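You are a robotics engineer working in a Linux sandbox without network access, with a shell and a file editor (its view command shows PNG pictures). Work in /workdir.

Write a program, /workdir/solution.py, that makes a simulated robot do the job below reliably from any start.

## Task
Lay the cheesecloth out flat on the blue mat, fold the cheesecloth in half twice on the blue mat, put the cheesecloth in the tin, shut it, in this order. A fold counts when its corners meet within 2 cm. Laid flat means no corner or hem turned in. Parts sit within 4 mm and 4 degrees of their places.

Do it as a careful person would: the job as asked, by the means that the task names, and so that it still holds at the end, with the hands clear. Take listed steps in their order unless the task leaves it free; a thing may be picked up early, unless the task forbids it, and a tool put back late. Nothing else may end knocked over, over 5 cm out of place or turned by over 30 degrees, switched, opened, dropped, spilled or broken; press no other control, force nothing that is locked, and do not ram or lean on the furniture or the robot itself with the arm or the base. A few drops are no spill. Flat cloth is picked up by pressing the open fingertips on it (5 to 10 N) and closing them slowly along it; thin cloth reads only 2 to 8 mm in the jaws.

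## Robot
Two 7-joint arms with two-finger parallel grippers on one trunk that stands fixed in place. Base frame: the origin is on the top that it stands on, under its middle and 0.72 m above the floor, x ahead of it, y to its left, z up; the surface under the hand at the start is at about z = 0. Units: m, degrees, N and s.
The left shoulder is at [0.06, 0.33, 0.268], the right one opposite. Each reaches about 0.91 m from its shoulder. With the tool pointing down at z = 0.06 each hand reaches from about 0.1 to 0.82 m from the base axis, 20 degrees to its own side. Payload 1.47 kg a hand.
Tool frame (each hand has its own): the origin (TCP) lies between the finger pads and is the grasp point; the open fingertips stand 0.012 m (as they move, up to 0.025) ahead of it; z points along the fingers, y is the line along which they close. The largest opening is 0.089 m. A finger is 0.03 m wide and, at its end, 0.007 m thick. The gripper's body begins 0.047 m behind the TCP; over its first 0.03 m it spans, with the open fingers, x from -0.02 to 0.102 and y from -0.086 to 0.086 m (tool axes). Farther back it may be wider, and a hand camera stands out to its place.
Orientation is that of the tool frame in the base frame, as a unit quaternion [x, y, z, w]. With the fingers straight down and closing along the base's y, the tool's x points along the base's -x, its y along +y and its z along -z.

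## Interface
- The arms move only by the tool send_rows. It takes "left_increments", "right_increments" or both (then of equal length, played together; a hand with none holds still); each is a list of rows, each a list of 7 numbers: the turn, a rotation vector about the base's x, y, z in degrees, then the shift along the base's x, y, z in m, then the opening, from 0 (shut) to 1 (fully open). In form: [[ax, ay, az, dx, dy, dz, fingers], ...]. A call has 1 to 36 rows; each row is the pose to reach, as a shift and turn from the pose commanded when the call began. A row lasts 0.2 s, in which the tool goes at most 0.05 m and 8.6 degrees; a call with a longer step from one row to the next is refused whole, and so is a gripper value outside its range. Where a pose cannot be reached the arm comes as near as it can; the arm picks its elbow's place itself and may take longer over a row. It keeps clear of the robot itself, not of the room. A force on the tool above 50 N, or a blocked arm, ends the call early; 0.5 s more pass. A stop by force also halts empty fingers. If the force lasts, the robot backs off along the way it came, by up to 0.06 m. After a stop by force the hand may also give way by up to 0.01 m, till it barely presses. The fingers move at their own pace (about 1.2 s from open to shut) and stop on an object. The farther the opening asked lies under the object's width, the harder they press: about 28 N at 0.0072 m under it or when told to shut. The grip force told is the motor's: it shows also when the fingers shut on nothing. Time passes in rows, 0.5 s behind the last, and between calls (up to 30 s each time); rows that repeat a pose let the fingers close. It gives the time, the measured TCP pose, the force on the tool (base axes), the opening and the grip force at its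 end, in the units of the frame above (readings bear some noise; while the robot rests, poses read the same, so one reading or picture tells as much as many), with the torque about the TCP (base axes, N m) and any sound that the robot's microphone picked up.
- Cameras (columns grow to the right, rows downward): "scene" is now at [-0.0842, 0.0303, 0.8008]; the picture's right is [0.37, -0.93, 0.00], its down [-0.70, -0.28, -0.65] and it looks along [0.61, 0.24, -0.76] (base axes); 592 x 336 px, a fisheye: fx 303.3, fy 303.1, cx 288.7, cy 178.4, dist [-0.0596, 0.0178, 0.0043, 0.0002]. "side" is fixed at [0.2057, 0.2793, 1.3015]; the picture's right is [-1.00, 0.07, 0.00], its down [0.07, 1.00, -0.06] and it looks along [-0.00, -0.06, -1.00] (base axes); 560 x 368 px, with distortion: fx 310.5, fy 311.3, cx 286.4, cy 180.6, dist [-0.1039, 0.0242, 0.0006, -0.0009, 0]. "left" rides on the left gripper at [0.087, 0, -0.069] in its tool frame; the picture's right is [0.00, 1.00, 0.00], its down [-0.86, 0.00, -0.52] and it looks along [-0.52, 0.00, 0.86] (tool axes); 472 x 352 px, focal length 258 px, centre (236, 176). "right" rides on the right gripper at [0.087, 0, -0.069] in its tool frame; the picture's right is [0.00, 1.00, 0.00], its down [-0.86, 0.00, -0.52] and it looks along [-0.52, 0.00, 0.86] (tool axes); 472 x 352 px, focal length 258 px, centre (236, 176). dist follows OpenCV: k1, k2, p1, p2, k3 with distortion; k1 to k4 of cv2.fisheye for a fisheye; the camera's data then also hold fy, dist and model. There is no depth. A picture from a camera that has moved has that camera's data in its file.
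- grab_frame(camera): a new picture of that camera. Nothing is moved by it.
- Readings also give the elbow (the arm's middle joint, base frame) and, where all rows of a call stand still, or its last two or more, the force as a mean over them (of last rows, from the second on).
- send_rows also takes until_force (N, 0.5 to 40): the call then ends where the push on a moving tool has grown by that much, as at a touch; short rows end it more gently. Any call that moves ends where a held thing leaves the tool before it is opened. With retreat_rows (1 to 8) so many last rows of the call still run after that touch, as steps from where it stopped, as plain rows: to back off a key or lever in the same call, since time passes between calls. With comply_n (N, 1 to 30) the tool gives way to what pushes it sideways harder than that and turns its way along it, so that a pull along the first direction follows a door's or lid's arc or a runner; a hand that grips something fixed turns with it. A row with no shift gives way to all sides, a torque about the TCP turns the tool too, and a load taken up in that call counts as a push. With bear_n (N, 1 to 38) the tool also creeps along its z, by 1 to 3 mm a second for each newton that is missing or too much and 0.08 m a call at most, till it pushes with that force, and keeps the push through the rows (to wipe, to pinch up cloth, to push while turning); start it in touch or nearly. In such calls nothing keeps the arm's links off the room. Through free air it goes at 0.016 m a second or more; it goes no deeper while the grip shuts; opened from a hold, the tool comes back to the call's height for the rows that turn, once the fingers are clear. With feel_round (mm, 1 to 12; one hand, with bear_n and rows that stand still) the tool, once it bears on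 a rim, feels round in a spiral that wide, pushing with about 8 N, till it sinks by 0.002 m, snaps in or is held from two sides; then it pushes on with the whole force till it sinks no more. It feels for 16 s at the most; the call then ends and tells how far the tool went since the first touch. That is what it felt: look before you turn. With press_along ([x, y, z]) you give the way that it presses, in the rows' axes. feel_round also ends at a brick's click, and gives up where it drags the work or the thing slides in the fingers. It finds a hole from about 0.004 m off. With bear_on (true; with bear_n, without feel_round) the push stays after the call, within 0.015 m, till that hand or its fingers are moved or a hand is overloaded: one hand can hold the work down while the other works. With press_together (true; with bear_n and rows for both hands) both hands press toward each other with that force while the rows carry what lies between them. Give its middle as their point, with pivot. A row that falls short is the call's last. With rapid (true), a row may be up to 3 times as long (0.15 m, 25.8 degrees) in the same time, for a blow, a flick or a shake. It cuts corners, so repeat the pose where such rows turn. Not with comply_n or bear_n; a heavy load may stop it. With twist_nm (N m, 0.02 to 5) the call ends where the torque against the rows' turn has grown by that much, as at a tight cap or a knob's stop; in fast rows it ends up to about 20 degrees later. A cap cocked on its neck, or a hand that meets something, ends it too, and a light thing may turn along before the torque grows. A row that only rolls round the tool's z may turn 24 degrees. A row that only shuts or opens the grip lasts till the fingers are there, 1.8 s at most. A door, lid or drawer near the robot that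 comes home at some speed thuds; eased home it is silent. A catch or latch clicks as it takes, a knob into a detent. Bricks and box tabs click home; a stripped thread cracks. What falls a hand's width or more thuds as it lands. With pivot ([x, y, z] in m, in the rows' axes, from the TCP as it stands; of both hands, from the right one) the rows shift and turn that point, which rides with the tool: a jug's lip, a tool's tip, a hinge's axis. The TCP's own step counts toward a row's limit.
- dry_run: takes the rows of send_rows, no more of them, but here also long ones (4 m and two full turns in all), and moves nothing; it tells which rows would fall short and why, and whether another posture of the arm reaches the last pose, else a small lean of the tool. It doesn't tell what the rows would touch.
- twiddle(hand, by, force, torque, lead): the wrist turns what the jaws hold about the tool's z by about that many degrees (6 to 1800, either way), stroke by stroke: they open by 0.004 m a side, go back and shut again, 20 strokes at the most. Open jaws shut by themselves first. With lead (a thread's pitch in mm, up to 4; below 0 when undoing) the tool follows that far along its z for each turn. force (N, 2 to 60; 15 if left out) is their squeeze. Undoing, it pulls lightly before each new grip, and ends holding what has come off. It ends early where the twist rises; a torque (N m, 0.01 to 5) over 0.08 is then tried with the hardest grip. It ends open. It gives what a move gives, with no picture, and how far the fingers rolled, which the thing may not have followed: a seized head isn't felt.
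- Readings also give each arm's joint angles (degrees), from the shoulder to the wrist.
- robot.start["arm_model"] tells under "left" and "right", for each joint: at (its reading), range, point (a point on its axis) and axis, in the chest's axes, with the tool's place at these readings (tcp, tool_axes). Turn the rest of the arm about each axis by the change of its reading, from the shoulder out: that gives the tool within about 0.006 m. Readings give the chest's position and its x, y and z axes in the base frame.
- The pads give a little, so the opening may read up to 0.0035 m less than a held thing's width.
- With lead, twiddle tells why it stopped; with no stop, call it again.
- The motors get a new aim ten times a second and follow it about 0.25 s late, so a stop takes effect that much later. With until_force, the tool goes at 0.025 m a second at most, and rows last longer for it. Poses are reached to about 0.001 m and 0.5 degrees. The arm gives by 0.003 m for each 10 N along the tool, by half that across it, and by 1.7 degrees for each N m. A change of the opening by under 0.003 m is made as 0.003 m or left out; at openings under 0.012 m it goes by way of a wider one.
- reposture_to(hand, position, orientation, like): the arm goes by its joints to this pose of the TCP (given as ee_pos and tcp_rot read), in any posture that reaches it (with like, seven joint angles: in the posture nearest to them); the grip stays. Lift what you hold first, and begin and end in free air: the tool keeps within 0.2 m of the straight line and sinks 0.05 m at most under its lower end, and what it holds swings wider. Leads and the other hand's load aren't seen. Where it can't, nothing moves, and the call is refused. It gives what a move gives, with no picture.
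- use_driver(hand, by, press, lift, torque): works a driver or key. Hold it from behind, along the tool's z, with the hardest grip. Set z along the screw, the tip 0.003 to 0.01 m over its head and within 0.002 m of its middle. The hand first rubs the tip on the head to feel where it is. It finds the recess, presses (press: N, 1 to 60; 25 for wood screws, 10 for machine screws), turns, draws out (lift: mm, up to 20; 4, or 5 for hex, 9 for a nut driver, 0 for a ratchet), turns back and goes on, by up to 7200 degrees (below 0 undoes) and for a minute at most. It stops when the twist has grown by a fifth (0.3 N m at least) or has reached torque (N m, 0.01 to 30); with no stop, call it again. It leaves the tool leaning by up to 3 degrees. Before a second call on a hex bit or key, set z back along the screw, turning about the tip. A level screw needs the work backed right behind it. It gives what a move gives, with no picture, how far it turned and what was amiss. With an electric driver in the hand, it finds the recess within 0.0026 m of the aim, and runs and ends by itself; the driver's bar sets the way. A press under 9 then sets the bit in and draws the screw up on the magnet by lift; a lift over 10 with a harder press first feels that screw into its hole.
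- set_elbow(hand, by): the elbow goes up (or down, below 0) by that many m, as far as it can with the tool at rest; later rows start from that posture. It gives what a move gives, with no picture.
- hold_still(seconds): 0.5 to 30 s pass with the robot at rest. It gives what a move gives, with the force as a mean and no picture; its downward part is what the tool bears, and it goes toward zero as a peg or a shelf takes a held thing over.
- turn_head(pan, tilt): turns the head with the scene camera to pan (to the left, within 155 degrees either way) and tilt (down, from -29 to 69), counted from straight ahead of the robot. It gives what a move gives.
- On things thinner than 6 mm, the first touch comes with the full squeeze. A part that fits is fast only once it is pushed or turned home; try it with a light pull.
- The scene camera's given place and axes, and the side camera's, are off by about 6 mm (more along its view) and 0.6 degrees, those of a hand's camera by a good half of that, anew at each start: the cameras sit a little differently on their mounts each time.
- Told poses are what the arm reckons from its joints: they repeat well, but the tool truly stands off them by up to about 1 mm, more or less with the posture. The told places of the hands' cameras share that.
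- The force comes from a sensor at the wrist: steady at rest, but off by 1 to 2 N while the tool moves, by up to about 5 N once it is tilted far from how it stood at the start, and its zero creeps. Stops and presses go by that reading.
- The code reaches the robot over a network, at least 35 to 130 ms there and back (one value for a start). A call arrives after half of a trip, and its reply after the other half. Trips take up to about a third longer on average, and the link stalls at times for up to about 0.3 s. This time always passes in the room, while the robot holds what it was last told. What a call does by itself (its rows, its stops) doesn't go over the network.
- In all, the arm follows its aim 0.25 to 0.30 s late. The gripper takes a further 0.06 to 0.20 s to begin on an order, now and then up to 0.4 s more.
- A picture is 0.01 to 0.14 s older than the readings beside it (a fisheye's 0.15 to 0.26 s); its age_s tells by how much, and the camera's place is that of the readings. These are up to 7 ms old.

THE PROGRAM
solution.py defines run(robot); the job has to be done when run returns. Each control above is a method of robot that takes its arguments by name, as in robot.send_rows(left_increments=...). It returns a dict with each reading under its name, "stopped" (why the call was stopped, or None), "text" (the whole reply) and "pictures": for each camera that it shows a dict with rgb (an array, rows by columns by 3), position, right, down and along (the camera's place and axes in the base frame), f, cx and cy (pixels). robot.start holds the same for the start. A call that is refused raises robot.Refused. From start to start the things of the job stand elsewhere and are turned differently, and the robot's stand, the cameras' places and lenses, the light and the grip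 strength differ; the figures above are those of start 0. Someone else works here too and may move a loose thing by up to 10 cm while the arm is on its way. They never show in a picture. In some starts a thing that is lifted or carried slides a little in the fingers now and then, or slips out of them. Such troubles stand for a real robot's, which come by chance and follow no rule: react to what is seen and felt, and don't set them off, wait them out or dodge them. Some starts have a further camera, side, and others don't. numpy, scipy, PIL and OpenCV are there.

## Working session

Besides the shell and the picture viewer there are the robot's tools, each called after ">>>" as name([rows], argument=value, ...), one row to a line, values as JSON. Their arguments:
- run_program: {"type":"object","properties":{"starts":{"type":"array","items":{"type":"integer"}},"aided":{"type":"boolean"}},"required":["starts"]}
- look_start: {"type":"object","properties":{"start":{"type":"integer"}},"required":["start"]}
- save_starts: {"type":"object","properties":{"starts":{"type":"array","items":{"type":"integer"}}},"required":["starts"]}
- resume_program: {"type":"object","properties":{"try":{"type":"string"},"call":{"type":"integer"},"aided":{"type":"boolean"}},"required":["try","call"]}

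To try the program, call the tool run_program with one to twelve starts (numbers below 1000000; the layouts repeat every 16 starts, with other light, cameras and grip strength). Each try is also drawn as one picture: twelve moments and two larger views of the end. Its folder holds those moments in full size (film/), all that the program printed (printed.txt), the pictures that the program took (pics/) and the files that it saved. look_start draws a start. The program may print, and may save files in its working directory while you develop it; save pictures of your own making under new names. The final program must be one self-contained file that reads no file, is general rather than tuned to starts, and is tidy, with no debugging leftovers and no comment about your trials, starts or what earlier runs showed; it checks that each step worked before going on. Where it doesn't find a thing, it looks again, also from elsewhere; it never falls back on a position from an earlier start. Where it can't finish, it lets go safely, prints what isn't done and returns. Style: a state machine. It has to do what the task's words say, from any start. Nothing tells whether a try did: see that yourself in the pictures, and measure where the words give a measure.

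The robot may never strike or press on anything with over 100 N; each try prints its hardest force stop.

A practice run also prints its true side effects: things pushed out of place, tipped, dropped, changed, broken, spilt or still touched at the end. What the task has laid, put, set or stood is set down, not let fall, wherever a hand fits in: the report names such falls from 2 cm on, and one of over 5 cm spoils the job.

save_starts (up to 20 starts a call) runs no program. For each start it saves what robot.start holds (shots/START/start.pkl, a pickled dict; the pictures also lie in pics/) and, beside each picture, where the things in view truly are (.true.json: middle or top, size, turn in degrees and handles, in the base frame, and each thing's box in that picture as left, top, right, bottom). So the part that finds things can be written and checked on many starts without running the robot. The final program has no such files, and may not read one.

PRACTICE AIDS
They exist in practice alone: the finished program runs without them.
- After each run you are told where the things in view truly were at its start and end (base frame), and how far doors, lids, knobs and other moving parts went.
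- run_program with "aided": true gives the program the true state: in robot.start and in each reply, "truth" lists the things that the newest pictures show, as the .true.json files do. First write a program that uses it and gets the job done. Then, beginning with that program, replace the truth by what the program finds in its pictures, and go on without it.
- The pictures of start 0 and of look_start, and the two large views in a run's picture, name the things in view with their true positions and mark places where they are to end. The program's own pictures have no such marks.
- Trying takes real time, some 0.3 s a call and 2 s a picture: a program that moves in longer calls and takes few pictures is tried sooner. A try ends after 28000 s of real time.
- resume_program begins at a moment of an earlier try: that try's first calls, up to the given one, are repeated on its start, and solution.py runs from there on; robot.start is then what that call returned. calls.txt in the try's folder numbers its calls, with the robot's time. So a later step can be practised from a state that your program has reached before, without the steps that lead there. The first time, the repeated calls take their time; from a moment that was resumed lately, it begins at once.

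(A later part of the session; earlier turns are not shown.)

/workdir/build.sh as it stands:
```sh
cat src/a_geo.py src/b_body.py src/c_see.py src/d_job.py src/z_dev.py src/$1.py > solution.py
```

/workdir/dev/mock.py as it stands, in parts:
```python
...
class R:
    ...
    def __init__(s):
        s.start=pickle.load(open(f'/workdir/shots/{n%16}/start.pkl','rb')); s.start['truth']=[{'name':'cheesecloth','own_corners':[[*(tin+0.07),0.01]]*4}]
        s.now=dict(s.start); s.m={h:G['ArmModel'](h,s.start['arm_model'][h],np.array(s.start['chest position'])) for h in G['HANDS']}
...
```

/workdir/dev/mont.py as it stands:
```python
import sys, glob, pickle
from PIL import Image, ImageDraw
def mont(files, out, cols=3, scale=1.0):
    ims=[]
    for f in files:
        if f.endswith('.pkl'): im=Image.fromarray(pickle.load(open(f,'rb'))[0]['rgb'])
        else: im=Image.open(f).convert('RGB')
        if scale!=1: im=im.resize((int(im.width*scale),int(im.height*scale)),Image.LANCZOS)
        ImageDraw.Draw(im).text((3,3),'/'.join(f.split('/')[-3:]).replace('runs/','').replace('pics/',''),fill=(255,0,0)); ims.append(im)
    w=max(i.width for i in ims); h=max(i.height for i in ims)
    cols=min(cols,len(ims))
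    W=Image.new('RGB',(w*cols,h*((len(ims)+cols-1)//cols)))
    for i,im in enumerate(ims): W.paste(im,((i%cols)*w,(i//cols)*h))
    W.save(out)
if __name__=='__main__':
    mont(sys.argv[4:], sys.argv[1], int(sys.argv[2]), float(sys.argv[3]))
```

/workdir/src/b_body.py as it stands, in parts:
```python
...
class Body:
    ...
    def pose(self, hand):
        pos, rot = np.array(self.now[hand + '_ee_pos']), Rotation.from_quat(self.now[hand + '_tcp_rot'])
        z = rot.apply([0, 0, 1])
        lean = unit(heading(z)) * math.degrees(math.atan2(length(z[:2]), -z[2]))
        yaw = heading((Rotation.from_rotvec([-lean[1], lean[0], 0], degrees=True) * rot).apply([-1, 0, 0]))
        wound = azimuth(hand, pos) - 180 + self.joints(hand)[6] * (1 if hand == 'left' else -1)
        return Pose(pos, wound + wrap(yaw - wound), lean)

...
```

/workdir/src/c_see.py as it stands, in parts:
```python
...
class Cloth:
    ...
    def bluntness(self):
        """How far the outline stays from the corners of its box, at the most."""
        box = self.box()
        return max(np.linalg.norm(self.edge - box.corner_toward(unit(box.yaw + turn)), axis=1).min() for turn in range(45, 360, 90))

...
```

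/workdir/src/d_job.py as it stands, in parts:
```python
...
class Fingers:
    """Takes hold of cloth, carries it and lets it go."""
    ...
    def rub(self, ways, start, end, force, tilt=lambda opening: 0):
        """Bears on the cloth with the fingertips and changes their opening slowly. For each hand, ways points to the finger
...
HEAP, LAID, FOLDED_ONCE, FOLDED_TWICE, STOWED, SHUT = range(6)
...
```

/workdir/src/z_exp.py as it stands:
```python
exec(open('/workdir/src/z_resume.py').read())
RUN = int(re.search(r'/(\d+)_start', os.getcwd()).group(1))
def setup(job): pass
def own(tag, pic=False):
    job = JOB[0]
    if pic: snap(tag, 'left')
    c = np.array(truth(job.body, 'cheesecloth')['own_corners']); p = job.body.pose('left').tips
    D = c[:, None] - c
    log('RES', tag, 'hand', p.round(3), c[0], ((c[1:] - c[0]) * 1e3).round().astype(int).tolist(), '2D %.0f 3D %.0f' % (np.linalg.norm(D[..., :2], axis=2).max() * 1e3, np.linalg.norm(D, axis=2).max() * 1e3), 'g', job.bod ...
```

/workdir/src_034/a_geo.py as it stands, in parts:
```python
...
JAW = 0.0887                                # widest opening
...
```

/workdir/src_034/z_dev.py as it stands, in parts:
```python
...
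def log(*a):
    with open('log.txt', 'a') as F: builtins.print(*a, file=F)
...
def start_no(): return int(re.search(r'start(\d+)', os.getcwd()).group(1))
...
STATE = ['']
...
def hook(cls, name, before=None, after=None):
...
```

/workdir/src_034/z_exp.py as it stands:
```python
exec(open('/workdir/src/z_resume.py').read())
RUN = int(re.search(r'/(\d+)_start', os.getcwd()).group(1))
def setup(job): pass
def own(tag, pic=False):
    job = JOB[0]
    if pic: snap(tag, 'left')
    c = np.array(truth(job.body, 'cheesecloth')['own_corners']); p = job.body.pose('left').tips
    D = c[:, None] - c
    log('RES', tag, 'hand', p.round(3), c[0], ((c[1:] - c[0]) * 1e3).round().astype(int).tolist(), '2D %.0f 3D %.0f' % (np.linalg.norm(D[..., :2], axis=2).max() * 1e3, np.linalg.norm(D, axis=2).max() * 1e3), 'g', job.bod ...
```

```bash
cd /workdir; cat > src/x12.py <<'E'
exec(open('/workdir/src/z_exp.py').read())
N = start_no()
STRIP_TAKE, STRIP_SKEW = ((0.04, 0), (0.03, 0), (0.04, 20))[N % 3]
PACKET_TAKE = (0.045, 0.055, 0.035, 0.05)[(N // 3) % 4]
DONE = []
def setup(job):
    job.MOST_SETBACKS = 5
    log('RES', STRIP_TAKE, STRIP_SKEW, PACKET_TAKE)
    rec = job.recover
    def recover():
        return None if job.stage == HEAP and DONE else rec()
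    job.recover = recover
    job.fetch_back = lambda: None
def late(): return STATE[0] in ('fold_twice', 'stow')
hook(Job, 'fold_twice', before=lambda s: (DONE.append(1), own('strip')), after=lambda s, r: own('folded'))
hook(Fingers, 'rub', after=lambda s, r, ways, a, b, *_: late() and b == 0 and own('rub ' + ''.join(h[0] for h in ways)))
hook(Fingers, 'check_layers', after=lambda s, r, *a: own('peek'))
hook(Fingers, 'unscoop', before=lambda s, *a: own('land'), after=lambda s, r, *a: own('freed'))
hook(Fingers, 'press', before=lambda s, *a: own('swept'), after=lambda s, r, *a: own('press'))
hook(Job, 'flatten', after=lambda s, r, *a: own('pressed', True))
hook(Scene, 'follow_tin', after=lambda s, r, *a: log('     follow', r))
hook(Cloth, 'crease', after=lambda s, r: log(f'     crease {r:.3f} blunt {s.bluntness():.3f}'))
_scoop = Fingers.scoop
def scoop(self, spots, layers, take, leans=None):
    r = _scoop(self, spots, layers, take, leans)
    if layers == 4 and take < 0.04:
        ways = {'left': spots['left'].way}; tilt = lambda o: math.degrees(math.atan2(0.0011 * layers, max(o * JAW, 0.008) + 0.005))
        self.rub(ways, 0.0, 0.45, 14, tilt); self.rub(ways, 0.45, 0.0, 14, tilt)
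        r = {'left': self.body.pose('left')}
    return r
Fingers.scoop = scoop
E
sh build.sh x12; sed -i "s/s.start\['truth'\]=\[{'name':'cheesecloth','own_corners':\[\[\*(tin+0.07),0.01\]\]\*4}\]/s.start['truth']=[{'name':'cheesecloth','own_corners':[[*(tin+0.07),0.01]]*4,'centre':[0,0,0]}]/" dev/mock.py; printf '%s\n' 177 172 164 173 | xargs -P2 -I{} sh -c 'python3 dev/mock.py {} 2>&1 | tail -5 | sed "s/^/{}: /"'
```

```text
172: The cloth lies folded in the shut tin.
172: ['check_shut'] 28
177: The cloth lies folded in the shut tin.
177: ['check_shut'] 28
173: The cloth lies folded in the shut tin.
173: ['check_shut'] 27
164: The cloth lies folded in the shut tin.
164: ['check_shut'] 29
```

>>> run_program(starts=[177,172,164,165,166,167,168,169,170,171,173,174], aided=true)

```text
start 177: the program ran to its end; ended at 126 s after 62 calls; force stops 0; side effects: none; picture: runs/035_start177/film.png
truly, at the start (base frame, m): cheesecloth middle [0.208, -0.137, 0.018], its own corners [[0.127, -0.19, 0.001], [0.116, -0.099, 0.001], [0.158, -0.024, 0.002], [0.363, -0.167, 0.001]], 37% lying open; blue mat top [0.225, 0.25, 0.003], turned 90.0 degrees; tin top [0.302, 0.59, 0.004], turned 90.0 degrees; tin lid middle [0.007, 0.719, 0.02], turned -37.0 degrees; tin middle [0.302, 0.59, 0.025], turned 90.0 degrees
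truly, at the end (base frame, m): cheesecloth middle [0.276, 0.298, 0.004], its own corners [[0.127, 0.441, 0.008], [0.424, 0.444, 0.004], [0.423, 0.151, 0.004], [0.129, 0.153, 0.004]], 100% lying open; blue mat top [0.225, 0.25, 0.003], turned 90.0 degrees; tin top [0.302, 0.59, 0.004], turned 90.0 degrees; tin lid middle [0.007, 0.719, 0.02], turned -37.0 degrees; tin middle [0.302, 0.59, 0.025], turned 90.0 degrees
lay: stopped in row 3 (left hand): the held thing left the tool; the commanded pose is now the measured one
assess: reposture_to was refused: it found no way there; nothing moved
assess: reposture_to was refused: it found no way there; nothing moved
assess: reposture_to was refused: it found no way there; nothing moved
assess: reposture_to was refused: it found no way there; nothing moved
Not done: lay the cloth out flat, fold it once, fold it again, put it in the tin, shut the tin
['give_up'] 418

start 172: the program ran to its end; ended at 123 s after 60 calls; force stops 0; side effects: none; picture: runs/035_start172/film.png
truly, at the start (base frame, m): cheesecloth middle [0.169, -0.117, 0.016], its own corners [[0.076, -0.124, 0.002], [0.077, -0.037, 0.001], [0.181, 0.001, 0.001], [0.295, -0.201, 0.002]], 35% lying open; blue mat top [0.225, 0.25, 0.003], turned 90.0 degrees; tin top [0.302, 0.59, 0.004], turned 90.0 degrees; tin lid middle [0.034, 0.649, 0.02], turned 82.0 degrees; tin middle [0.302, 0.59, 0.025], turned 90.0 degrees
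truly, at the end (base frame, m): cheesecloth middle [0.275, 0.295, 0.004], its own corners [[0.128, 0.441, 0.006], [0.419, 0.442, 0.004], [0.419, 0.147, 0.004], [0.134, 0.147, 0.004]], 99% lying open; blue mat top [0.225, 0.25, 0.003], turned 90.0 degrees; tin top [0.302, 0.59, 0.004], turned 90.0 degrees; tin lid middle [0.034, 0.649, 0.02], turned 82.0 degrees; tin middle [0.302, 0.59, 0.025], turned 90.0 degrees
assess: reposture_to was refused: it found no way there; nothing moved
assess: reposture_to was refused: it found no way there; nothing moved
assess: reposture_to was refused: it found no way there; nothing moved
assess: reposture_to was refused: it found no way there; nothing moved
assess: reposture_to was refused: it found no way there; nothing moved
Not done: fold it once, fold it again, put it in the tin, shut the tin
['give_up'] 408

start 164: the program ran to its end; ended at 369 s after 191 calls; force stops 0; side effects: none; picture: runs/035_start164/film.png
truly, at the start (base frame, m): cheesecloth middle [0.307, -0.13, 0.018], its own corners [[0.217, -0.14, 0.001], [0.213, -0.053, 0.001], [0.297, -0.02, 0.001], [0.443, -0.204, 0.001]], 36% lying open; blue mat top [0.325, 0.25, 0.003], turned 90.0 degrees; tin top [0.402, 0.59, 0.004], turned 90.0 degrees; tin lid middle [-0.012, 0.582, 0.02], turned 94.0 degrees; tin middle [0.402, 0.59, 0.025], turned 90.0 degrees
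truly, at the end (base frame, m): cheesecloth middle [0.433, 0.622, 0.008], its own corners [[0.495, 0.689, 0.005], [0.479, 0.662, 0.007], [0.503, 0.692, 0.017], [0.496, 0.677, 0.021]], 26% lying open; blue mat top [0.325, 0.25, 0.003], turned 90.0 degrees; tin top [0.402, 0.59, 0.004], turned 90.0 degrees; tin lid middle [0.401, 0.59, 0.058], turned 90.0 degrees; tin middle [0.402, 0.59, 0.025], turned 90.0 degrees
stow: a layer was missed
stow: a layer was missed
stow: a layer was missed
The cloth lies folded in the shut tin.
['check_shut'] 1181

start 165: the program ran to its end; ended at 314 s after 149 calls; force stops 0; side effects: none; picture: runs/035_start165/film.png
truly, at the start (base frame, m): cheesecloth middle [0.374, -0.121, 0.015], its own corners [[0.289, -0.143, 0.009], [0.271, -0.061, 0.001], [0.341, -0.014, 0.001], [0.516, -0.134, 0.012]], 34% lying open; blue mat top [0.325, 0.25, 0.003], turned 90.0 degrees; tin top [0.402, 0.59, 0.004], turned 90.0 degrees; tin lid middle [0.088, 0.622, 0.02], turned 164.0 degrees
truly, at the end (base frame, m): cheesecloth middle [0.413, 0.608, 0.008], its own corners [[0.478, 0.672, 0.005], [0.484, 0.672, 0.006], [0.485, 0.673, 0.017], [0.485, 0.668, 0.022]], 26% lying open; blue mat top [0.325, 0.25, 0.003], turned 90.0 degrees; tin top [0.402, 0.59, 0.004], turned 90.0 degrees; tin lid middle [0.402, 0.589, 0.058], turned -90.0 degrees; tin middle [0.402, 0.59, 0.025], turned 90.0 degrees
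The cloth lies folded in the shut tin.
['check_shut'] 955

start 166: the program ran to its end; ended at 573 s after 286 calls; force stops 0; side effects: none; picture: runs/035_start166/film.png
truly, at the start (base frame, m): cheesecloth middle [0.391, -0.155, 0.019], its own corners [[0.297, -0.158, 0.002], [0.332, -0.068, 0.001], [0.385, -0.034, 0.001], [0.516, -0.242, 0.001]], 36% lying open; blue mat top [0.325, 0.2, 0.003], turned 90.0 degrees; tin top [0.402, 0.54, 0.004], turned 90.0 degrees; tin lid middle [0.097, 0.535, 0.02], turned 104.0 degrees
truly, at the end (base frame, m): cheesecloth middle [0.401, 0.535, 0.008], its own corners [[0.466, 0.606, 0.005], [0.464, 0.609, 0.006], [0.468, 0.606, 0.009], [0.453, 0.582, 0.025]], 27% lying open; blue mat top [0.325, 0.2, 0.003], turned 90.0 degrees; tin top [0.402, 0.54, 0.004], turned 90.0 degrees; tin lid middle [0.401, 0.54, 0.058], turned 90.0 degrees; tin middle [0.402, 0.54, 0.025], turned 90.0 degrees
lay: the hands do not hold the ends of one hem
check_shut: the lid is not in sight
check_stowed: the tin is not in sight
check_stowed: the tin is not in sight
check_stowed: the tin is not in sight
Not done: shut the tin
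['give_up'] 1848

start 167: the program ran to its end; ended at 296 s after 143 calls; force stops 0; side effects: none; picture: runs/035_start167/film.png
truly, at the start (base frame, m): cheesecloth middle [0.321, -0.179, 0.015], its own corners [[0.231, -0.191, 0.003], [0.227, -0.106, 0.001], [0.303, -0.061, 0.001], [0.462, -0.235, 0.001]], 35% lying open; blue mat top [0.275, 0.25, 0.003], turned 90.0 degrees; tin top [0.352, 0.59, 0.004], turned 90.0 degrees; tin lid middle [0.025, 0.585, 0.02], turned 125.0 degrees; tin middle [0.352, 0.59, 0.025], turned 90.0 degrees
truly, at the end (base frame, m): cheesecloth middle [0.345, 0.587, 0.008], its own corners [[0.408, 0.651, 0.005], [0.414, 0.653, 0.006], [0.416, 0.656, 0.007], [0.413, 0.647, 0.025]], 27% lying open; blue mat top [0.275, 0.25, 0.003], turned 90.0 degrees; tin top [0.352, 0.59, 0.004], turned 90.0 degrees; tin lid middle [0.351, 0.591, 0.058], turned 90.0 degrees; tin middle [0.352, 0.59, 0.025], turned 90.0 degrees
The cloth lies folded in the shut tin.
['check_shut'] 959

start 168: the program ran to its end; ended at 314 s after 150 calls; force stops 0; side effects: none; picture: runs/035_start168/film.png
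truly, at the start (base frame, m): cheesecloth middle [0.25, -0.138, 0.018], its own corners [[0.164, -0.156, 0.007], [0.151, -0.079, 0.001], [0.219, -0.029, 0.001], [0.396, -0.193, 0.001]], 36% lying open; blue mat top [0.275, 0.25, 0.003], turned 90.0 degrees; tin top [0.352, 0.59, 0.004], turned 90.0 degrees; tin lid middle [0.004, 0.611, 0.02], turned -128.0 degrees; tin middle [0.352, 0.59, 0.025], turned 90.0 degrees
truly, at the end (base frame, m): cheesecloth middle [0.38, 0.621, 0.008], its own corners [[0.431, 0.685, 0.005], [0.437, 0.685, 0.008], [0.446, 0.692, 0.012], [0.454, 0.681, 0.031]], 27% lying open; blue mat top [0.275, 0.25, 0.003], turned 90.0 degrees; tin top [0.352, 0.59, 0.004], turned 90.0 degrees; tin lid middle [0.352, 0.589, 0.058], turned -90.0 degrees; tin middle [0.352, 0.59, 0.025], turned 90.0 degrees
The cloth lies folded in the shut tin.
['check_shut'] 1008

start 169: the program ran to its end; ended at 253 s after 113 calls; force stops 0; side effects: none; picture: runs/035_start169/film.png
truly, at the start (base frame, m): cheesecloth middle [0.343, -0.254, 0.016], its own corners [[0.254, -0.277, 0.005], [0.248, -0.188, 0.001], [0.302, -0.149, 0.001], [0.474, -0.271, 0.004]], 32% lying open; blue mat top [0.325, 0.2, 0.003], turned 90.0 degrees; tin top [0.402, 0.54, 0.004], turned 90.0 degrees; tin lid middle [0.083, 0.559, 0.02], turned -63.0 degrees
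truly, at the end (base frame, m): cheesecloth middle [0.397, 0.272, 0.008], its own corners [[0.456, 0.346, 0.004], [0.463, 0.347, 0.006], [0.461, 0.347, 0.019], [0.452, 0.331, 0.022]], 26% lying open; blue mat top [0.325, 0.2, 0.003], turned 90.0 degrees; tin top [0.402, 0.54, 0.004], turned 90.0 degrees; tin lid middle [0.083, 0.559, 0.02], turned -63.0 degrees; tin middle [0.402, 0.54, 0.025], turned 90.0 degrees
assess: the cloth does not lie as it should
['assess'] 750

start 170: the program ran to its end; ended at 297 s after 139 calls; force stops 0; side effects: none; picture: runs/035_start170/film.png
truly, at the start (base frame, m): cheesecloth middle [0.292, -0.133, 0.017], its own corners [[0.2, -0.157, 0.004], [0.229, -0.065, 0.001], [0.253, -0.032, 0.001], [0.439, -0.182, 0.002]], 38% lying open; blue mat top [0.325, 0.2, 0.003], turned 90.0 degrees; tin top [0.402, 0.54, 0.004], turned 90.0 degrees; tin lid middle [0.108, 0.567, 0.02], turned 120.0 degrees
truly, at the end (base frame, m): cheesecloth middle [0.406, 0.534, 0.008], its own corners [[0.466, 0.601, 0.005], [0.469, 0.604, 0.006], [0.469, 0.608, 0.014], [0.47, 0.604, 0.018]], 26% lying open; blue mat top [0.325, 0.2, 0.003], turned 90.0 degrees; tin top [0.402, 0.54, 0.004], turned 90.0 degrees; tin lid middle [0.402, 0.541, 0.058], turned 90.0 degrees; tin middle [0.402, 0.54, 0.025], turned 90.0 degrees
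The cloth lies folded in the shut tin.
['check_shut'] 878

start 171: the program ran to its end; ended at 202 s after 100 calls; force stops 0; side effects: none; picture: runs/035_start171/film.png
truly, at the start (base frame, m): cheesecloth middle [0.28, -0.228, 0.017], its own corners [[0.194, -0.245, 0.01], [0.187, -0.164, 0.001], [0.253, -0.112, 0.001], [0.379, -0.243, 0.001]], 28% lying open; blue mat top [0.325, 0.2, 0.003], turned 90.0 degrees; tin top [0.402, 0.54, 0.004], turned 90.0 degrees; tin lid middle [0.104, 0.593, 0.02], turned 138.0 degrees
truly, at the end (base frame, m): cheesecloth middle [0.303, 0.227, 0.007], its own corners [[0.488, 0.336, 0.012], [0.224, 0.312, 0.007], [0.202, 0.051, 0.014], [0.202, 0.318, 0.007]], 49% lying open; blue mat top [0.325, 0.2, 0.003], turned 90.0 degrees; tin top [0.402, 0.54, 0.004], turned 90.0 degrees; tin lid middle [0.104, 0.593, 0.02], turned 138.0 degrees; tin middle [0.402, 0.54, 0.025], turned 90.0 degrees
assess: the cloth does not lie as it should
take_heap: the left arm cannot go straight to [0.26 0.31 0.09]
take_heap: the left arm cannot go straight to [0.26 0.31 0.09]
take_heap: the left arm cannot go straight to [0.26 0.31 0.09]
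take_heap: the left arm cannot go straight to [0.26 0.31 0.09]
Not done: lay the cloth out flat, fold it once, fold it again, put it in the tin, shut the tin
['give_up'] 645

start 173: the program ran to its end; ended at 227 s after 99 calls; force stops 0; side effects: none; picture: runs/035_start173/film.png
truly, at the start (base frame, m): cheesecloth middle [0.237, -0.185, 0.018], its own corners [[0.155, -0.244, 0.003], [0.156, -0.139, 0.001], [0.166, -0.095, 0.001], [0.389, -0.193, 0.002]], 36% lying open; blue mat top [0.275, 0.15, 0.003], turned 90.0 degrees; tin top [0.352, 0.49, 0.004], turned 90.0 degrees; tin lid middle [0.044, 0.563, 0.02], turned 48.0 degrees
truly, at the end (base frame, m): cheesecloth middle [0.382, 0.207, 0.009], its own corners [[0.449, 0.273, 0.004], [0.462, 0.266, 0.006], [0.456, 0.276, 0.014], [0.431, 0.264, 0.019]], 26% lying open; blue mat top [0.275, 0.15, 0.003], turned 90.0 degrees; tin top [0.352, 0.49, 0.004], turned 90.0 degrees; tin lid middle [0.044, 0.563, 0.02], turned 48.0 degrees; tin middle [0.352, 0.49, 0.025], turned 90.0 degrees
assess: the cloth does not lie as it should
['assess'] 685

start 174: the program ran to its end; ended at 326 s after 161 calls; force stops 0; side effects: none; picture: runs/035_start174/film.png
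truly, at the start (base frame, m): cheesecloth middle [0.354, -0.195, 0.018], its own corners [[0.252, -0.19, 0.001], [0.313, -0.118, 0.001], [0.398, -0.07, 0.008], [0.459, -0.304, 0.002]], 37% lying open; blue mat top [0.325, 0.15, 0.003], turned 90.0 degrees; tin top [0.402, 0.49, 0.004], turned 90.0 degrees; tin lid middle [0.092, 0.561, 0.02], turned -90.0 degrees
truly, at the end (base frame, m): cheesecloth middle [0.411, 0.493, 0.008], its own corners [[0.475, 0.56, 0.005], [0.477, 0.564, 0.005], [0.475, 0.569, 0.011], [0.476, 0.563, 0.019]], 27% lying open; blue mat top [0.325, 0.15, 0.003], turned 90.0 degrees; tin top [0.402, 0.49, 0.004], turned 90.0 degrees; tin lid middle [0.402, 0.49, 0.058], turned -90.0 degrees; tin middle [0.402, 0.49, 0.025], turned 90.0 degrees
stow: a layer was missed
The cloth lies folded in the shut tin.
['check_shut'] 975
```

```bash
cd /workdir; python3 dev/seq.py runs/035_* | cut -c1-330; cat > dev/res.sh <<'E'
for d in "$@"; do echo "=== $d"; grep -E "^RES|^PRINT [a-z_]+:" $d/log.txt | sed -E -e 's/hand \[[^]]*\] \[[^]]* (0\.[0-9]+) *\]/z\1/' -e 's/ -?[0-9.]+ \[[^]]*\]$//' -e 's/^RES //' -e 's/, /,/g' ; done
E
sh dev/res.sh runs/035_start16[4-9] runs/035_start17[034] | grep -vE "^(peek|press |strip)" | cut -c1-110
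```

```text
035_start164 
   H@21 p26 d T p26 s361 hv S p26 L@46 s213 [12:open 0.99] F1@57 p26/26 s280 [13:3,7] F2@74 sc43 sc50 [17:9] ST@98 sc50 !a layer was missed! [21:22] ST@114 sc43 !a layer was missed! [25:22] ST@129 sc53 !a layer was missed! [29:35] ST@145 sc50 cs [35:38] lid@173 shut
035_start165 
   H@23 p25 d T p27 s359 hv S p27 L@48 s211 [13:open 0.99] F1@58 p27/25 s282 [14:5,6] F2@76 sc65 sc107 [18:11] ST@106 sc53 cs [24:8] lid@132 shut
035_start166 
   H@23 p28 d T p39 s286 d T p37 s281 d T p5 p0 p28 s343 hv S p28 L@89 s182 !the hands do not hold the en! 
   H@98 p28 d T p32 s236 d T p28 s363 hv S p32 L@138 s213 [21:open 0.99] F1@148 p28/28 s283 [22:1,8] F2@166 sc39 sc28 [26:42] ST@190 sc44 cs [32:29] lid@215 shut !the lid is not in sight! cs [53:29] !the tin is not in sight! cs [57:29] !the tin is not in sight! cs [61:29] !the tin is not in sight! !shut the tin!
035_start167 
   H@23 p29 d T p97 s355 hv S p29 L@48 s213 [13:open 0.99] F1@59 p24/29 s280 [14:3,5] F2@76 sc44 sc29 [18:9] ST@100 sc53 cs [24:9] lid@127 shut
035_start168 
   H@21 p29 d T p29 s379 hv S p26 L@46 s213 [12:open 1.0] F1@58 p29/26 s280 [13:5,7] F2@75 sc64 sc112 [17:13] ST@105 sc48 cs [23:23] lid@132 shut
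035_start169 
   H@21 p27 d T p36 s328 d T p27 s359 hv S p27 L@60 s213 [13:open 1.0] F1@71 p27/27 s280 [14:6,7] F2@89 sc60 sc33 [18:19] !the cloth does not lie as it!
035_start170 
   H@21 p27 d T p27 s363 hv S p27 L@46 s213 [12:open 1.0] F1@56 p27/27 s282 [13:3,5] F2@74 sc48 sc44 [17:6] ST@98 sc44 cs [23:8] lid@123 shut
035_start171 
   H@21 p20 d T p29 s351 d T p29 s349 hv S p40 L@59 s209 [13:open 0.49] !the cloth does not lie as it! 
   H@73 !the left arm cannot go strai! 
   H@81 !the left arm cannot go strai! 
   H@89 !the left arm cannot go strai! 
   H@97 !the left arm cannot go strai! !lay the cloth out flat, fold!
035_start172 
   H@21 p30 d T p30 s380 hv S p27 L@46 s214 !reposture_to was refused: it! !reposture_to was refused: it! !reposture_to was refused: it! !reposture_to was refused: it! !reposture_to was refused: it! !fold it once, fold it again,!
035_start173 
   H@21 p33 d T p23 s367 hv S p26 L@46 s212 [12:open 0.99] F1@58 p23/26 s278 [13:8,13] F2@75 sc43 sc56 [17:31] !the cloth does not lie as it!
035_start174 
   H@21 p29 d T p29 s361 hv S p32 L@46 s213 [12:open 1.0] F1@58 p29/29 s279 [13:5,8] F2@75 sc45 sc35 [17:14] ST@101 sc45 !a layer was missed! [21:9] ST@117 sc45 cs [27:9] lid@145 shut
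035_start177 
   H@21 p28 d T p24 s390 hv S p32 L@49 s212 !stopped in row 3 (left hand)! !reposture_to was refused: it! !reposture_to was refused: it! !reposture_to was refused: it! !reposture_to was refused: it! !lay the cloth out flat, fold!
=== runs/035_start164
0.04 20 0.035
rub lr z0.004 [[6,-3,1],[-6,-258,4],[-9,-259,0]] 2D 259 3D 259 g 0.0043 0.005
swept z0.004 [[5,-3,0],[1,8,2],[0,6,5]] 2D 12 3D 12 g 0.0403 0.0396
folded z0.004 [[5,-2,1],[2,7,9],[1,0,15]] 2D 9 3D 15 g 0.0403 0.0399
rub l z0.004 [[3,-5,1],[-3,9,20],[-7,10,21]] 2D 18 3D 27 g 0.005 0.0888
rub l z0.004 [[4,-6,2],[-5,9,17],[-6,10,20]] 2D 19 3D 26 g 0.0043 0.0888
land z0.004 [[-10,-23,8],[-18,-8,23],[-19,-6,26]] 2D 25 3D 33 g 0.0036 0.0888
freed z0.004 [[-2,-13,1],[1,9,16],[0,3,20]] 2D 22 3D 27 g 0.0399 0.0888
PRINT stow: a layer was missed
rub l z0.006 [[5,-6,0],[-3,12,21],[-5,12,21]] 2D 21 3D 29 g 0.0043 0.0888
rub l z0.005 [[3,-4,0],[-3,10,20],[-1,8,23]] 2D 15 3D 26 g 0.004 0.0888
land z0.005 [[-13,-26,6],[-19,-11,26],[-16,-13,30]] 2D 29 3D 36 g 0.0036 0.0888
freed z0.004 [[-2,-14,1],[0,8,15],[0,-2,20]] 2D 22 3D 26 g 0.0403 0.0888
PRINT stow: a layer was missed
rub l z0.004 [[5,-6,1],[1,2,12],[4,1,17]] 2D 9 3D 17 g 0.0053 0.0888
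rub l z0.004 [[5,-6,1],[2,3,16],[3,2,20]] 2D 9 3D 21 g 0.004 0.0888
land z0.005 [[-10,-29,0],[-13,-21,21],[-12,-22,26]] 2D 31 3D 36 g 0.004 0.0888
freed z0.005 [[-9,-30,1],[4,2,12],[3,-7,19]] 2D 35 3D 36 g 0.0403 0.0888
PRINT stow: a layer was missed
rub l z0.009 [[7,-9,-5],[5,4,19],[6,1,18]] 2D 13 3D 27 g 0.005 0.0888
rub l z0.005 [[7,-8,-1],[9,4,27],[7,1,23]] 2D 12 3D 31 g 0.0053 0.0888
land z0.015 [[7,-9,-1],[13,5,26],[10,2,22]] 2D 15 3D 31 g 0.005 0.0888
freed z0.025 [[-7,-20,-17],[6,2,12],[1,-8,8]] 2D 26 3D 39 g 0.0238 0.0888
swept z0.005 [[-16,-26,2],[9,4,9],[2,-8,13]] 2D 39 3D 40 g 0.0 0.0888
pressed z0.005 [[-16,-27,2],[8,3,12],[1,-12,16]] 2D 38 3D 40 g 0.0 0.0888
=== runs/035_start165
0.04 0 0.05
rub lr z0.004 [[5,-2,1],[5,-262,4],[-3,-262,0]] 2D 262 3D 262 g 0.0065 0.0107
rub r z0.004 [[5,-2,1],[5,-262,4],[-2,-262,0]] 2D 262 3D 262 g 0.0065 0.0107
rub r z0.004 [[5,-2,1],[5,-262,4],[-2,-262,0]] 2D 262 3D 262 g 0.0065 0.0115
rub r z0.004 [[5,-2,1],[5,-262,3],[-2,-262,0]] 2D 262 3D 262 g 0.0065 0.0107
swept z0.004 [[5,-1,1],[5,-3,3],[-6,-4,6]] 2D 11 3D 12 g 0.0395 0.04
folded z0.004 [[5,-1,1],[5,-5,10],[-4,-7,13]] 2D 11 3D 16 g 0.0395 0.0405
rub l z0.007 [[4,-4,-2],[13,0,32],[9,3,35]] 2D 13 3D 38 g 0.0053 0.0887
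land z0.017 [[4,-4,-2],[16,3,31],[13,6,33]] 2D 16 3D 37 g 0.0045 0.0887
freed z0.018 [[12,3,-3],[17,9,23],[10,1,29]] 2D 19 3D 32 g 0.024 0.0887
swept z0.005 [[6,1,1],[8,3,6],[8,1,9]] 2D 9 3D 12 g 0.0 0.0887
pressed z0.005 [[6,0,1],[7,1,12],[7,-4,17]] 2D 8 3D 19 g 0.0 0.0887
=== runs/035_start166
0.03 0 0.05
PRINT lay: the hands do not hold the ends of one hem
rub lr z0.004 [[0,-1,2],[7,-267,13],[-10,-269,-1]] 2D 269 3D 269 g 0.0039 0.0028
swept z0.004 [[-1,2,1],[8,-2,3],[-18,-36,18]] 2D 43 3D 45 g 0.04 0.0396
folded z0.004 [[-1,2,1],[7,-2,9],[-19,-35,19]] 2D 42 3D 45 g 0.04 0.0396
rub l z0.005 [[-2,4,4],[8,1,17],[5,-1,16]] 2D 10 3D 19 g 0.0044 0.0888
land z0.016 [[-1,4,3],[10,2,16],[7,-1,15]] 2D 11 3D 19 g 0.0044 0.0888
freed z0.021 [[5,12,0],[18,9,12],[3,-9,13]] 2D 23 3D 25 g 0.0237 0.0888
swept z0.005 [[-2,3,1],[2,0,5],[-7,-18,26]] 2D 22 3D 33 g 0.0 0.0888
pressed z0.005 [[-2,3,1],[2,0,4],[-13,-24,20]] 2D 29 3D 35 g 0.0 0.0888
PRINT check_shut: the lid is not in sight
PRINT check_stowed: the tin is not in sight
PRINT check_stowed: the tin is not in sight
PRINT check_stowed: the tin is not in sight
=== runs/035_start167
0.04 20 0.05
rub lr z0.004 [[2,-5,1],[0,-262,25],[-10,-263,0]] 2D 263 3D 263 g 0.0044 0.0029
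swept z0.004 [[2,-2,1],[0,0,3],[-8,-1,5]] 2D 10 3D 11 g 0.0396 0.0396
folded z0.004 [[3,-2,1],[1,0,7],[-5,-6,18]] 2D 9 3D 20 g 0.0396 0.0396
rub l z0.009 [[3,-2,-3],[4,3,11],[5,8,37]] 2D 10 3D 41 g 0.0053 0.0889
land z0.019 [[1,-2,-3],[4,3,10],[9,11,36]] 2D 15 3D 42 g 0.0048 0.0889
freed z0.021 [[2,-1,-5],[5,5,9],[0,-6,32]] 2D 12 3D 37 g 0.0244 0.0889
swept z0.005 [[6,1,1],[7,4,2],[7,-3,23]] 2D 8 3D 24 g 0.0 0.0889
pressed z0.005 [[6,2,1],[8,4,2],[5,-4,20]] 2D 9 3D 21 g 0.0 0.0889
=== runs/035_start168
0.04 0 0.045
rub lr z0.004 [[6,1,2],[8,-263,8],[-1,-261,0]] 2D 264 3D 264 g 0.0077 0.0112
rub lr z0.004 [[7,0,2],[9,-264,6],[0,-264,0]] 2D 264 3D 264 g 0.0064 0.0112
rub r z0.004 [[7,0,2],[9,-264,6],[0,-263,0]] 2D 264 3D 264 g 0.0064 0.0112
rub r z0.004 [[7,0,2],[9,-264,6],[0,-263,0]] 2D 264 3D 264 g 0.0064 0.0112
swept z0.004 [[6,3,2],[8,2,4],[3,-5,5]] 2D 9 3D 9 g 0.04 0.0397
folded z0.004 [[6,2,3],[9,-1,12],[5,-11,17]] 2D 13 3D 21 g 0.04 0.04
rub l z0.006 [[4,-1,4],[6,-2,6],[10,1,31]] 2D 10 3D 33 g 0.0048 0.089
land z0.014 [[5,-3,6],[6,-3,9],[14,2,32]] 2D 14 3D 35 g 0.0038 0.089
freed z0.016 [[6,0,3],[13,0,7],[12,-11,31]] 2D 16 3D 35 g 0.024 0.089
swept z0.005 [[7,0,1],[18,9,7],[24,-1,26]] 2D 24 3D 35 g 0.0 0.089
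pressed z0.005 [[6,0,3],[15,7,7],[23,-4,26]] 2D 23 3D 35 g 0.0 0.089
=== runs/035_start169
0.03 0 0.045
rub lr z0.004 [[8,0,5],[5,-268,4],[-1,-268,0]] 2D 268 3D 268 g 0.006 0.0033
swept z0.004 [[8,2,2],[5,6,10],[-5,-10,18]] 2D 19 3D 24 g 0.0399 0.0399
folded z0.004 [[7,1,2],[5,1,15],[-4,-15,18]] 2D 19 3D 25 g 0.0399 0.0399
PRINT assess: the cloth does not lie as it should
=== runs/035_start170
0.04 20 0.045
rub lr z0.004 [[3,-1,4],[-7,-258,5],[-12,-259,0]] 2D 259 3D 259 g 0.0048 0.0044
swept z0.004 [[4,-1,1],[-1,3,4],[-1,4,6]] 2D 7 3D 9 g 0.0394 0.0401
folded z0.004 [[3,-1,3],[-2,2,11],[-1,-1,16]] 2D 6 3D 16 g 0.0394 0.0405
rub l z0.005 [[3,0,7],[2,11,32],[2,10,38]] 2D 11 3D 39 g 0.0044 0.0887
land z0.017 [[4,0,6],[6,14,29],[6,14,35]] 2D 15 3D 38 g 0.0041 0.0887
freed z0.026 [[6,1,0],[-1,7,18],[-4,1,20]] 2D 10 3D 22 g 0.0235 0.0887
swept z0.005 [[2,2,0],[2,7,11],[3,3,15]] 2D 7 3D 16 g 0.0 0.0887
pressed z0.005 [[3,3,1],[3,7,9],[4,3,13]] 2D 8 3D 14 g 0.0 0.0887
=== runs/035_start173
0.04 20 0.055
rub lr z0.004 [[12,-6,1],[-2,-263,4],[-13,-267,0]] 2D 267 3D 267 g 0.0043 0.0056
swept z0.004 [[13,-7,0],[7,4,5],[-18,-11,15]] 2D 31 3D 35 g 0.0399 0.0396
folded z0.004 [[13,-7,2],[7,3,10],[-18,-9,15]] 2D 31 3D 34 g 0.0399 0.0399
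PRINT assess: the cloth does not lie as it should
=== runs/035_start174
0.04 0 0.035
rub lr z0.004 [[5,-3,0],[1,-267,28],[-7,-264,0]] 2D 267 3D 268 g 0.0088 0.0035
rub l z0.004 [[5,-3,0],[3,-262,29],[-9,-260,0]] 2D 262 3D 264 g 0.0045 0.0035
swept z0.004 [[5,-2,0],[3,3,2],[-11,-4,13]] 2D 16 3D 21 g 0.04 0.0403
folded z0.004 [[4,-2,0],[2,2,1],[-9,-7,15]] 2D 14 3D 20 g 0.04 0.0403
rub l z0.004 [[3,-5,1],[4,1,18],[1,3,20]] 2D 8 3D 21 g 0.0045 0.0888
rub l z0.004 [[4,-5,1],[5,-1,18],[2,2,21]] 2D 7 3D 21 g 0.004 0.0888
land z0.004 [[-16,-19,8],[-14,-15,24],[-17,-11,27]] 2D 25 3D 34 g 0.0035 0.0888
freed z0.004 [[-3,-8,2],[0,-1,16],[-7,-4,22]] 2D 9 3D 23 g 0.0403 0.0888
PRINT stow: a layer was missed
rub l z0.004 [[3,-5,3],[7,3,27],[4,3,29]] 2D 9 3D 29 g 0.0045 0.0888
rub l z0.005 [[3,-2,0],[7,6,26],[6,4,29]] 2D 9 3D 30 g 0.0048 0.0888
land z0.016 [[3,-3,0],[8,8,25],[8,7,28]] 2D 12 3D 30 g 0.0045 0.0888
freed z0.017 [[4,-4,-3],[6,8,19],[3,1,22]] 2D 12 3D 26 g 0.0243 0.0888
swept z0.005 [[2,3,0],[1,9,7],[3,5,8]] 2D 9 3D 11 g 0.0 0.0888
pressed z0.005 [[2,4,0],[0,9,6],[1,3,14]] 2D 9 3D 14 g 0.0 0.0888
```

```bash
cd /workdir; grep -A32 "== check_shut" runs/035_start166/log.txt | cut -c1-220 | head -30; cd dev; python3 mont.py /tmp/m1.png 3 1.0 $(ls /workdir/runs/035_start166/p*check_shut*.pkl | head -3) $(ls /workdir/runs/035_start171/p01[1-3]*.pkl)
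```

```text
519.1 == check_shut (stage 4; call 230)
520.3 pic 37 check_shut lid [0.401, 0.54, 0.058] 90.0 0 tin [0.402, 0.54, 0.025] 90.0
     lid (B([0.403  0.5333] yaw 90.0 0.0910 x 0.0160 top 0.0000), None)
522.1 pic 38 check_shut lid [0.401, 0.54, 0.058] 90.0 0 tin [0.402, 0.54, 0.025] 90.0
     lid (B([0.402  0.5343] yaw 90.0 0.0910 x 0.0160 top 0.0000), None)
523.2 pic 39 check_shut lid [0.401, 0.54, 0.058] 90.0 0 tin [0.402, 0.54, 0.025] 90.0
     lid (B([0.402  0.5343] yaw 90.0 0.0910 x 0.0160 top 0.0000), None)
525.6 pic 40 check_shut lid [0.401, 0.54, 0.058] 90.0 0 tin [0.402, 0.54, 0.025] 90.0
     lid (B([0.4228 0.5144] yaw 103.0 0.0723 x 0.0175 top 0.0000), None)
529.1 pic 41 check_shut lid [0.401, 0.54, 0.058] 90.0 0 tin [0.402, 0.54, 0.025] 90.0
     lid (B([0.3995 0.5373] yaw 90.0 0.0910 x 0.0170 top 0.0000), None)
531.3 pic 42 check_shut lid [0.401, 0.54, 0.058] 90.0 0 tin [0.402, 0.54, 0.025] 90.0
     lid (B([0.402  0.5343] yaw 90.0 0.0910 x 0.0160 top 0.0000), None)
533.5 pic 43 check_shut lid [0.401, 0.54, 0.058] 90.0 0 tin [0.402, 0.54, 0.025] 90.0
     lid (None, None)
535.2 pic 44 check_shut lid [0.401, 0.54, 0.058] 90.0 0 tin [0.402, 0.54, 0.025] 90.0
     lid (B([0.403  0.5323] yaw 90.0 0.0910 x 0.0160 top 0.0000), None)
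536.5 pic 45 check_shut lid [0.401, 0.54, 0.058] 90.0 0 tin [0.402, 0.54, 0.025] 90.0
     lid (B([0.402  0.5338] yaw 90.0 0.0900 x 0.0160 top 0.0000), None)
538.5 pic 46 check_shut lid [0.401, 0.54, 0.058] 90.0 0 tin [0.402, 0.54, 0.025] 90.0
     lid (B([0.402  0.5338] yaw 90.0 0.0900 x 0.0160 top 0.0000), None)
541.2 pic 47 check_shut lid [0.401, 0.54, 0.058] 90.0 0 tin [0.402, 0.54, 0.025] 90.0
     lid (B([0.4    0.5133] yaw 90.0 0.1030 x 0.0160 top 0.0000), None)
543.1 pic 48 check_shut lid [0.401, 0.54, 0.058] 90.0 0 tin [0.402, 0.54, 0.025] 90.0
     lid (B([0.4025 0.5363] yaw 90.0 0.0910 x 0.0170 top 0.0000), None)
544.3 pic 49 check_shut lid [0.401, 0.54, 0.058] 90.0 0 tin [0.402, 0.54, 0.025] 90.0
     lid (B([0.402  0.5333] yaw 90.0 0.0910 x 0.0160 top 0.0000), None)
546.6 pic 50 check_shut lid [0.401, 0.54, 0.058] 90.0 0 tin [0.402, 0.54, 0.025] 90.0
     lid (B([0.409  0.5583] yaw 90.0 0.0970 x 0.0180 top 0.0000), None)
548.5 pic 51 check_shut lid [0.401, 0.54, 0.058] 90.0 0 tin [0.402, 0.54, 0.025] 90.0
```

View /tmp/m1.png

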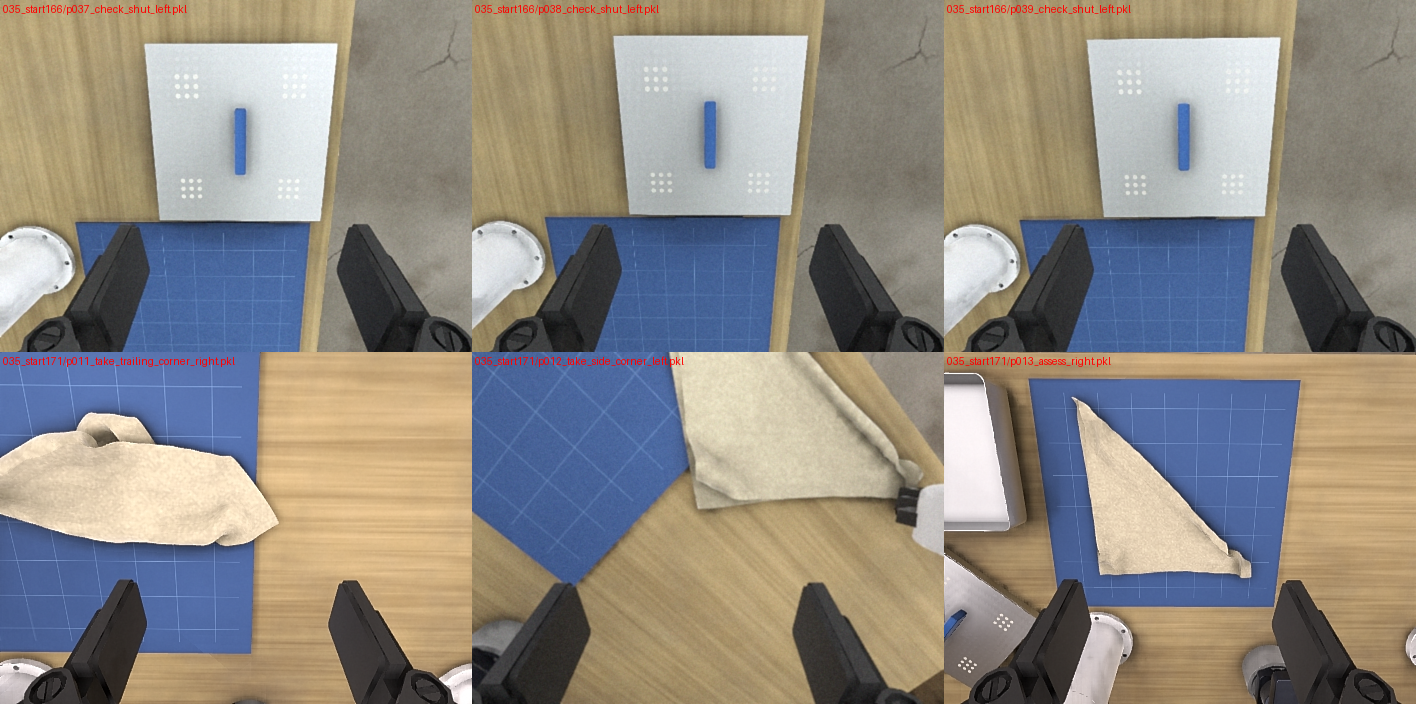

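```bash
cd /workdir; tail -7 runs/035_start172/moves.txt | cut -c1-330; echo; tail -7 runs/035_start177/moves.txt | cut -c1-400; echo; tail -12 runs/035_start171/moves.txt | head -6 | cut -c1-300; grep calib runs/035_start16[56]/log.txt | cut -c1-250; cd dev; python3 mont.py /tmp/m1.png 4 0.9 $(for s in 164 165 166 167 168 169 170 172 173 174 177; do ls /workdir/runs/035_start$s/p*take_side_corner*.pkl; done)
```

```text
110.2 +2.0 send_rows move<carry<lay | l [0.4911 0.3968 0.2437] -181 [0. 0.] g2.7 J[48, -13, -53, 118, -11, 70, -1] F[0.1, 0.2, 0.2] | r [0.4914 0.1886 0.2424] -180 [10. -0.] g3.0 J[42, 39, 19, 59, -21, 79, 60] F[-0.2, 0.0, -0.4]
114.6 +4.4 send_rows move<carry<lay | l [0.1597 0.3968 0.0283] -181 [-35.   0.] g2.7 J[32, -22, -53, 166, -27, 66, 5] F[0.4, 0.1, -0.1] | r [0.1604 0.1891 0.0277] -180 [ 0. -0.] g3.0 J[56, 28, 25, 114, -17, 42, 91] F[0.0, -0.1, 0.0]
115.8 +1.2 send_rows move<carry<lay | l [0.1443 0.3969 0.013 ] -181 [-40.   0.] g2.7 J[37, -11, -56, 166, -22, 62, 1] F[3.4, 0.5, 15.7] | r [0.1395 0.19   0.0095] -179 [-0.  0.] g3.0 J[56, 30, 27, 115, -20, 39, 94] F[0.0, 0.0, 0.1]
118.3 +2.5 send_rows rub<lay | l [0.1438 0.4178 0.0119] -181 [-40.   0.] g40.7 J[34, -9, -58, 165, -24, 61, -2] F[1.3, 0.5, 8.7] | r [0.1397 0.1692 0.008 ] -179 [-0.  0.] g39.5 J[54, 27, 27, 120, -20, 37, 94] F[-0.3, 0.1, 0.1]
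119.9 +1.6 send_rows move<withdraw<lay | l [0.1675 0.4445 0.1   ] -181 [-17. -18.] g40.3 J[8, -51, -55, 160, -31, 85, -15] F[-0.5, -0.1, -0.2] | r [0.1399 0.1691 0.0978] -179 [ 0. -0.] g39.5 J[51, 16, 32, 117, -11, 49, 89] F[-0.4, 0.1, 0.0]
121.1 +1.2 send_rows move<withdraw<free_hands<recover | l [0.1699 0.4468 0.1905] -181 [-17. -18.] g40.3 J[9, -55, -44, 149, -22, 100, -14] F[-0.1, 0.1, -0.3]
122.3 +1.2 send_rows move<withdraw<free_hands<recover | r [0.1403 0.1695 0.1885] -179 [0. 0.] g39.5 J[50, 9, 33, 110, -6, 62, 84] F[0.0, -0.4, -0.1]

112.8 +2.0 send_rows move<carry<lay | l [0.4882 0.3966 0.2432] -183 [-0.  0.] g2.8 J[46, -13, -50, 119, -11, 70, -3] F[-0.2, -0.4, -0.1] | r [0.4899 0.189  0.2422] -181 [10. -0.] g2.8 J[44, 39, 16, 58, -18, 79, 60] F[0.5, 0.7, 0.4]
117.2 +4.4 send_rows move<carry<lay | l [0.1604 0.3962 0.0284] -182 [-35.  -0.] g2.8 J[30, -21, -51, 167, -26, 66, 4] F[-0.3, -1.6, -1.1] | r [0.1595 0.19   0.0283] -181 [0. 0.] g2.8 J[58, 27, 22, 114, -16, 41, 91] F[0.2, 0.1, 0.8]
118.4 +1.2 send_rows move<carry<lay | l [0.1452 0.3963 0.0139] -182 [-40.  -0.] g2.8 J[35, -10, -54, 166, -21, 62, -1] F[4.2, -2.6, 18.8] | r [0.1403 0.1894 0.0089] -180 [-0. -0.] g2.8 J[60, 29, 22, 115, -17, 39, 93] F[0.2, 0.4, 0.5]
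121.8 +3.4 send_rows rub<lay | l [0.1423 0.4162 0.0118] -182 [-40.   0.] g47.6 J[33, -9, -56, 165, -23, 61, -3] F[0.8, -1.6, 6.6] | r [0.1407 0.1694 0.0088] -180 [-0. -0.] g39.6 J[59, 26, 22, 120, -16, 37, 92] F[0.1, 0.5, 0.2]
122.9 +1.1 send_rows move<withdraw<lay | l [0.1546 0.4303 0.0593] -182 [-33.  -4.] g38.4 J[21, -31, -52, 164, -32, 76, -2] F[-0.2, -0.8, -0.9] | r [0.1399 0.1696 0.0575] -180 [-0.  0.] g39.6 J[57, 20, 25, 119, -12, 43, 90] F[-0.1, 0.6, 0.1] stopped in row 3 (left hand): the held thing left the tool; the commanded pose is now the measured one
124.3 +1.4 send_rows move<withdraw<free_hands<recover | l [0.1693 0.4463 0.149 ] -182 [-17. -18.] g38.4 J[10, -56, -49, 155, -26, 94, -14] F[0.1, -0.3, -0.9]
125.5 +1.2 send_rows move<withdraw<free_hands<recover | r [0.1402 0.1689 0.1474] -180 [-0.  0.] g39.6 J[55, 11, 27, 114, -6, 56, 86] F[0.0, 0.4, 0.3]

181.6 +0.0 grab_frame picture<camera<look<find_cloth<assess
184.4 +2.8 reposture_to reposture<go<park<take_heap | r [ 0.3999 -0.4201  0.199 ] -180 [0. 0.] g88.4 J[-14, -23, 0, 140, 0, 63, -15] F[-0.1, -0.1, -0.6]
187.0 +2.6 reposture_to reposture<hover<pinch<take_heap | l [0.2605 0.3215 0.1014] -88 [-20.   1.] g88.4 J[0, -27, 2, 159, 1, 68, 94] F[0.9, -0.1, -0.2]
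188.2 +1.2 send_rows move<withdraw<free_hands<recover | l [0.261  0.3212 0.1913] -88 [-30.   1.] g88.4 J[0, -23, 2, 141, 1, 92, 93] F[1.1, 0.2, 0.0]
190.8 +2.6 send_rows move<go<park<find_cloth<assess | l [0.3797 0.5606 0.2006] -150 [-0.  0.] g88.4 J[0, -17, -32, 132, -10, 63, 3] F[0.3, -0.2, -0.2]
194.2 +3.4 reposture_to reposture<go<look<find_cloth<assess | r [0.2857 0.2263 0.2473] -180 [15.  0.] g88.4 J[72, 20, 2, 86, -16, 70, 79] F[-0.2, 0.0, -0.6]
runs/035_start165/log.txt:     calib right (array([0.1345, 0.051 ]), array([0.5149, 0.4516])) [-0.5  0.9  5. ] [-0.23 -0.05 -0.09] wood -0.323 edge None
runs/035_start165/log.txt:     calib left (array([0.1361, 0.0498]), array([0.5156, 0.4495])) [-5.4  3.1  2.3] [0.01 0.05 0.02] wood -0.344 edge 0.5494788905571149
runs/035_start166/log.txt:     calib right (array([ 0.1351, -0.0015]), array([0.5148, 0.3982])) [  3.8   2.4 -11.5] [ 0.05 -0.18 -0.35] wood -0.364 edge None
runs/035_start166/log.txt:     calib left (array([ 0.1367, -0.0007]), array([0.5151, 0.3978])) [-2.7 -0.1 -2.1] [ 0.16 -0.29  0.12] wood -0.351 edge 0.5170810713375766
```

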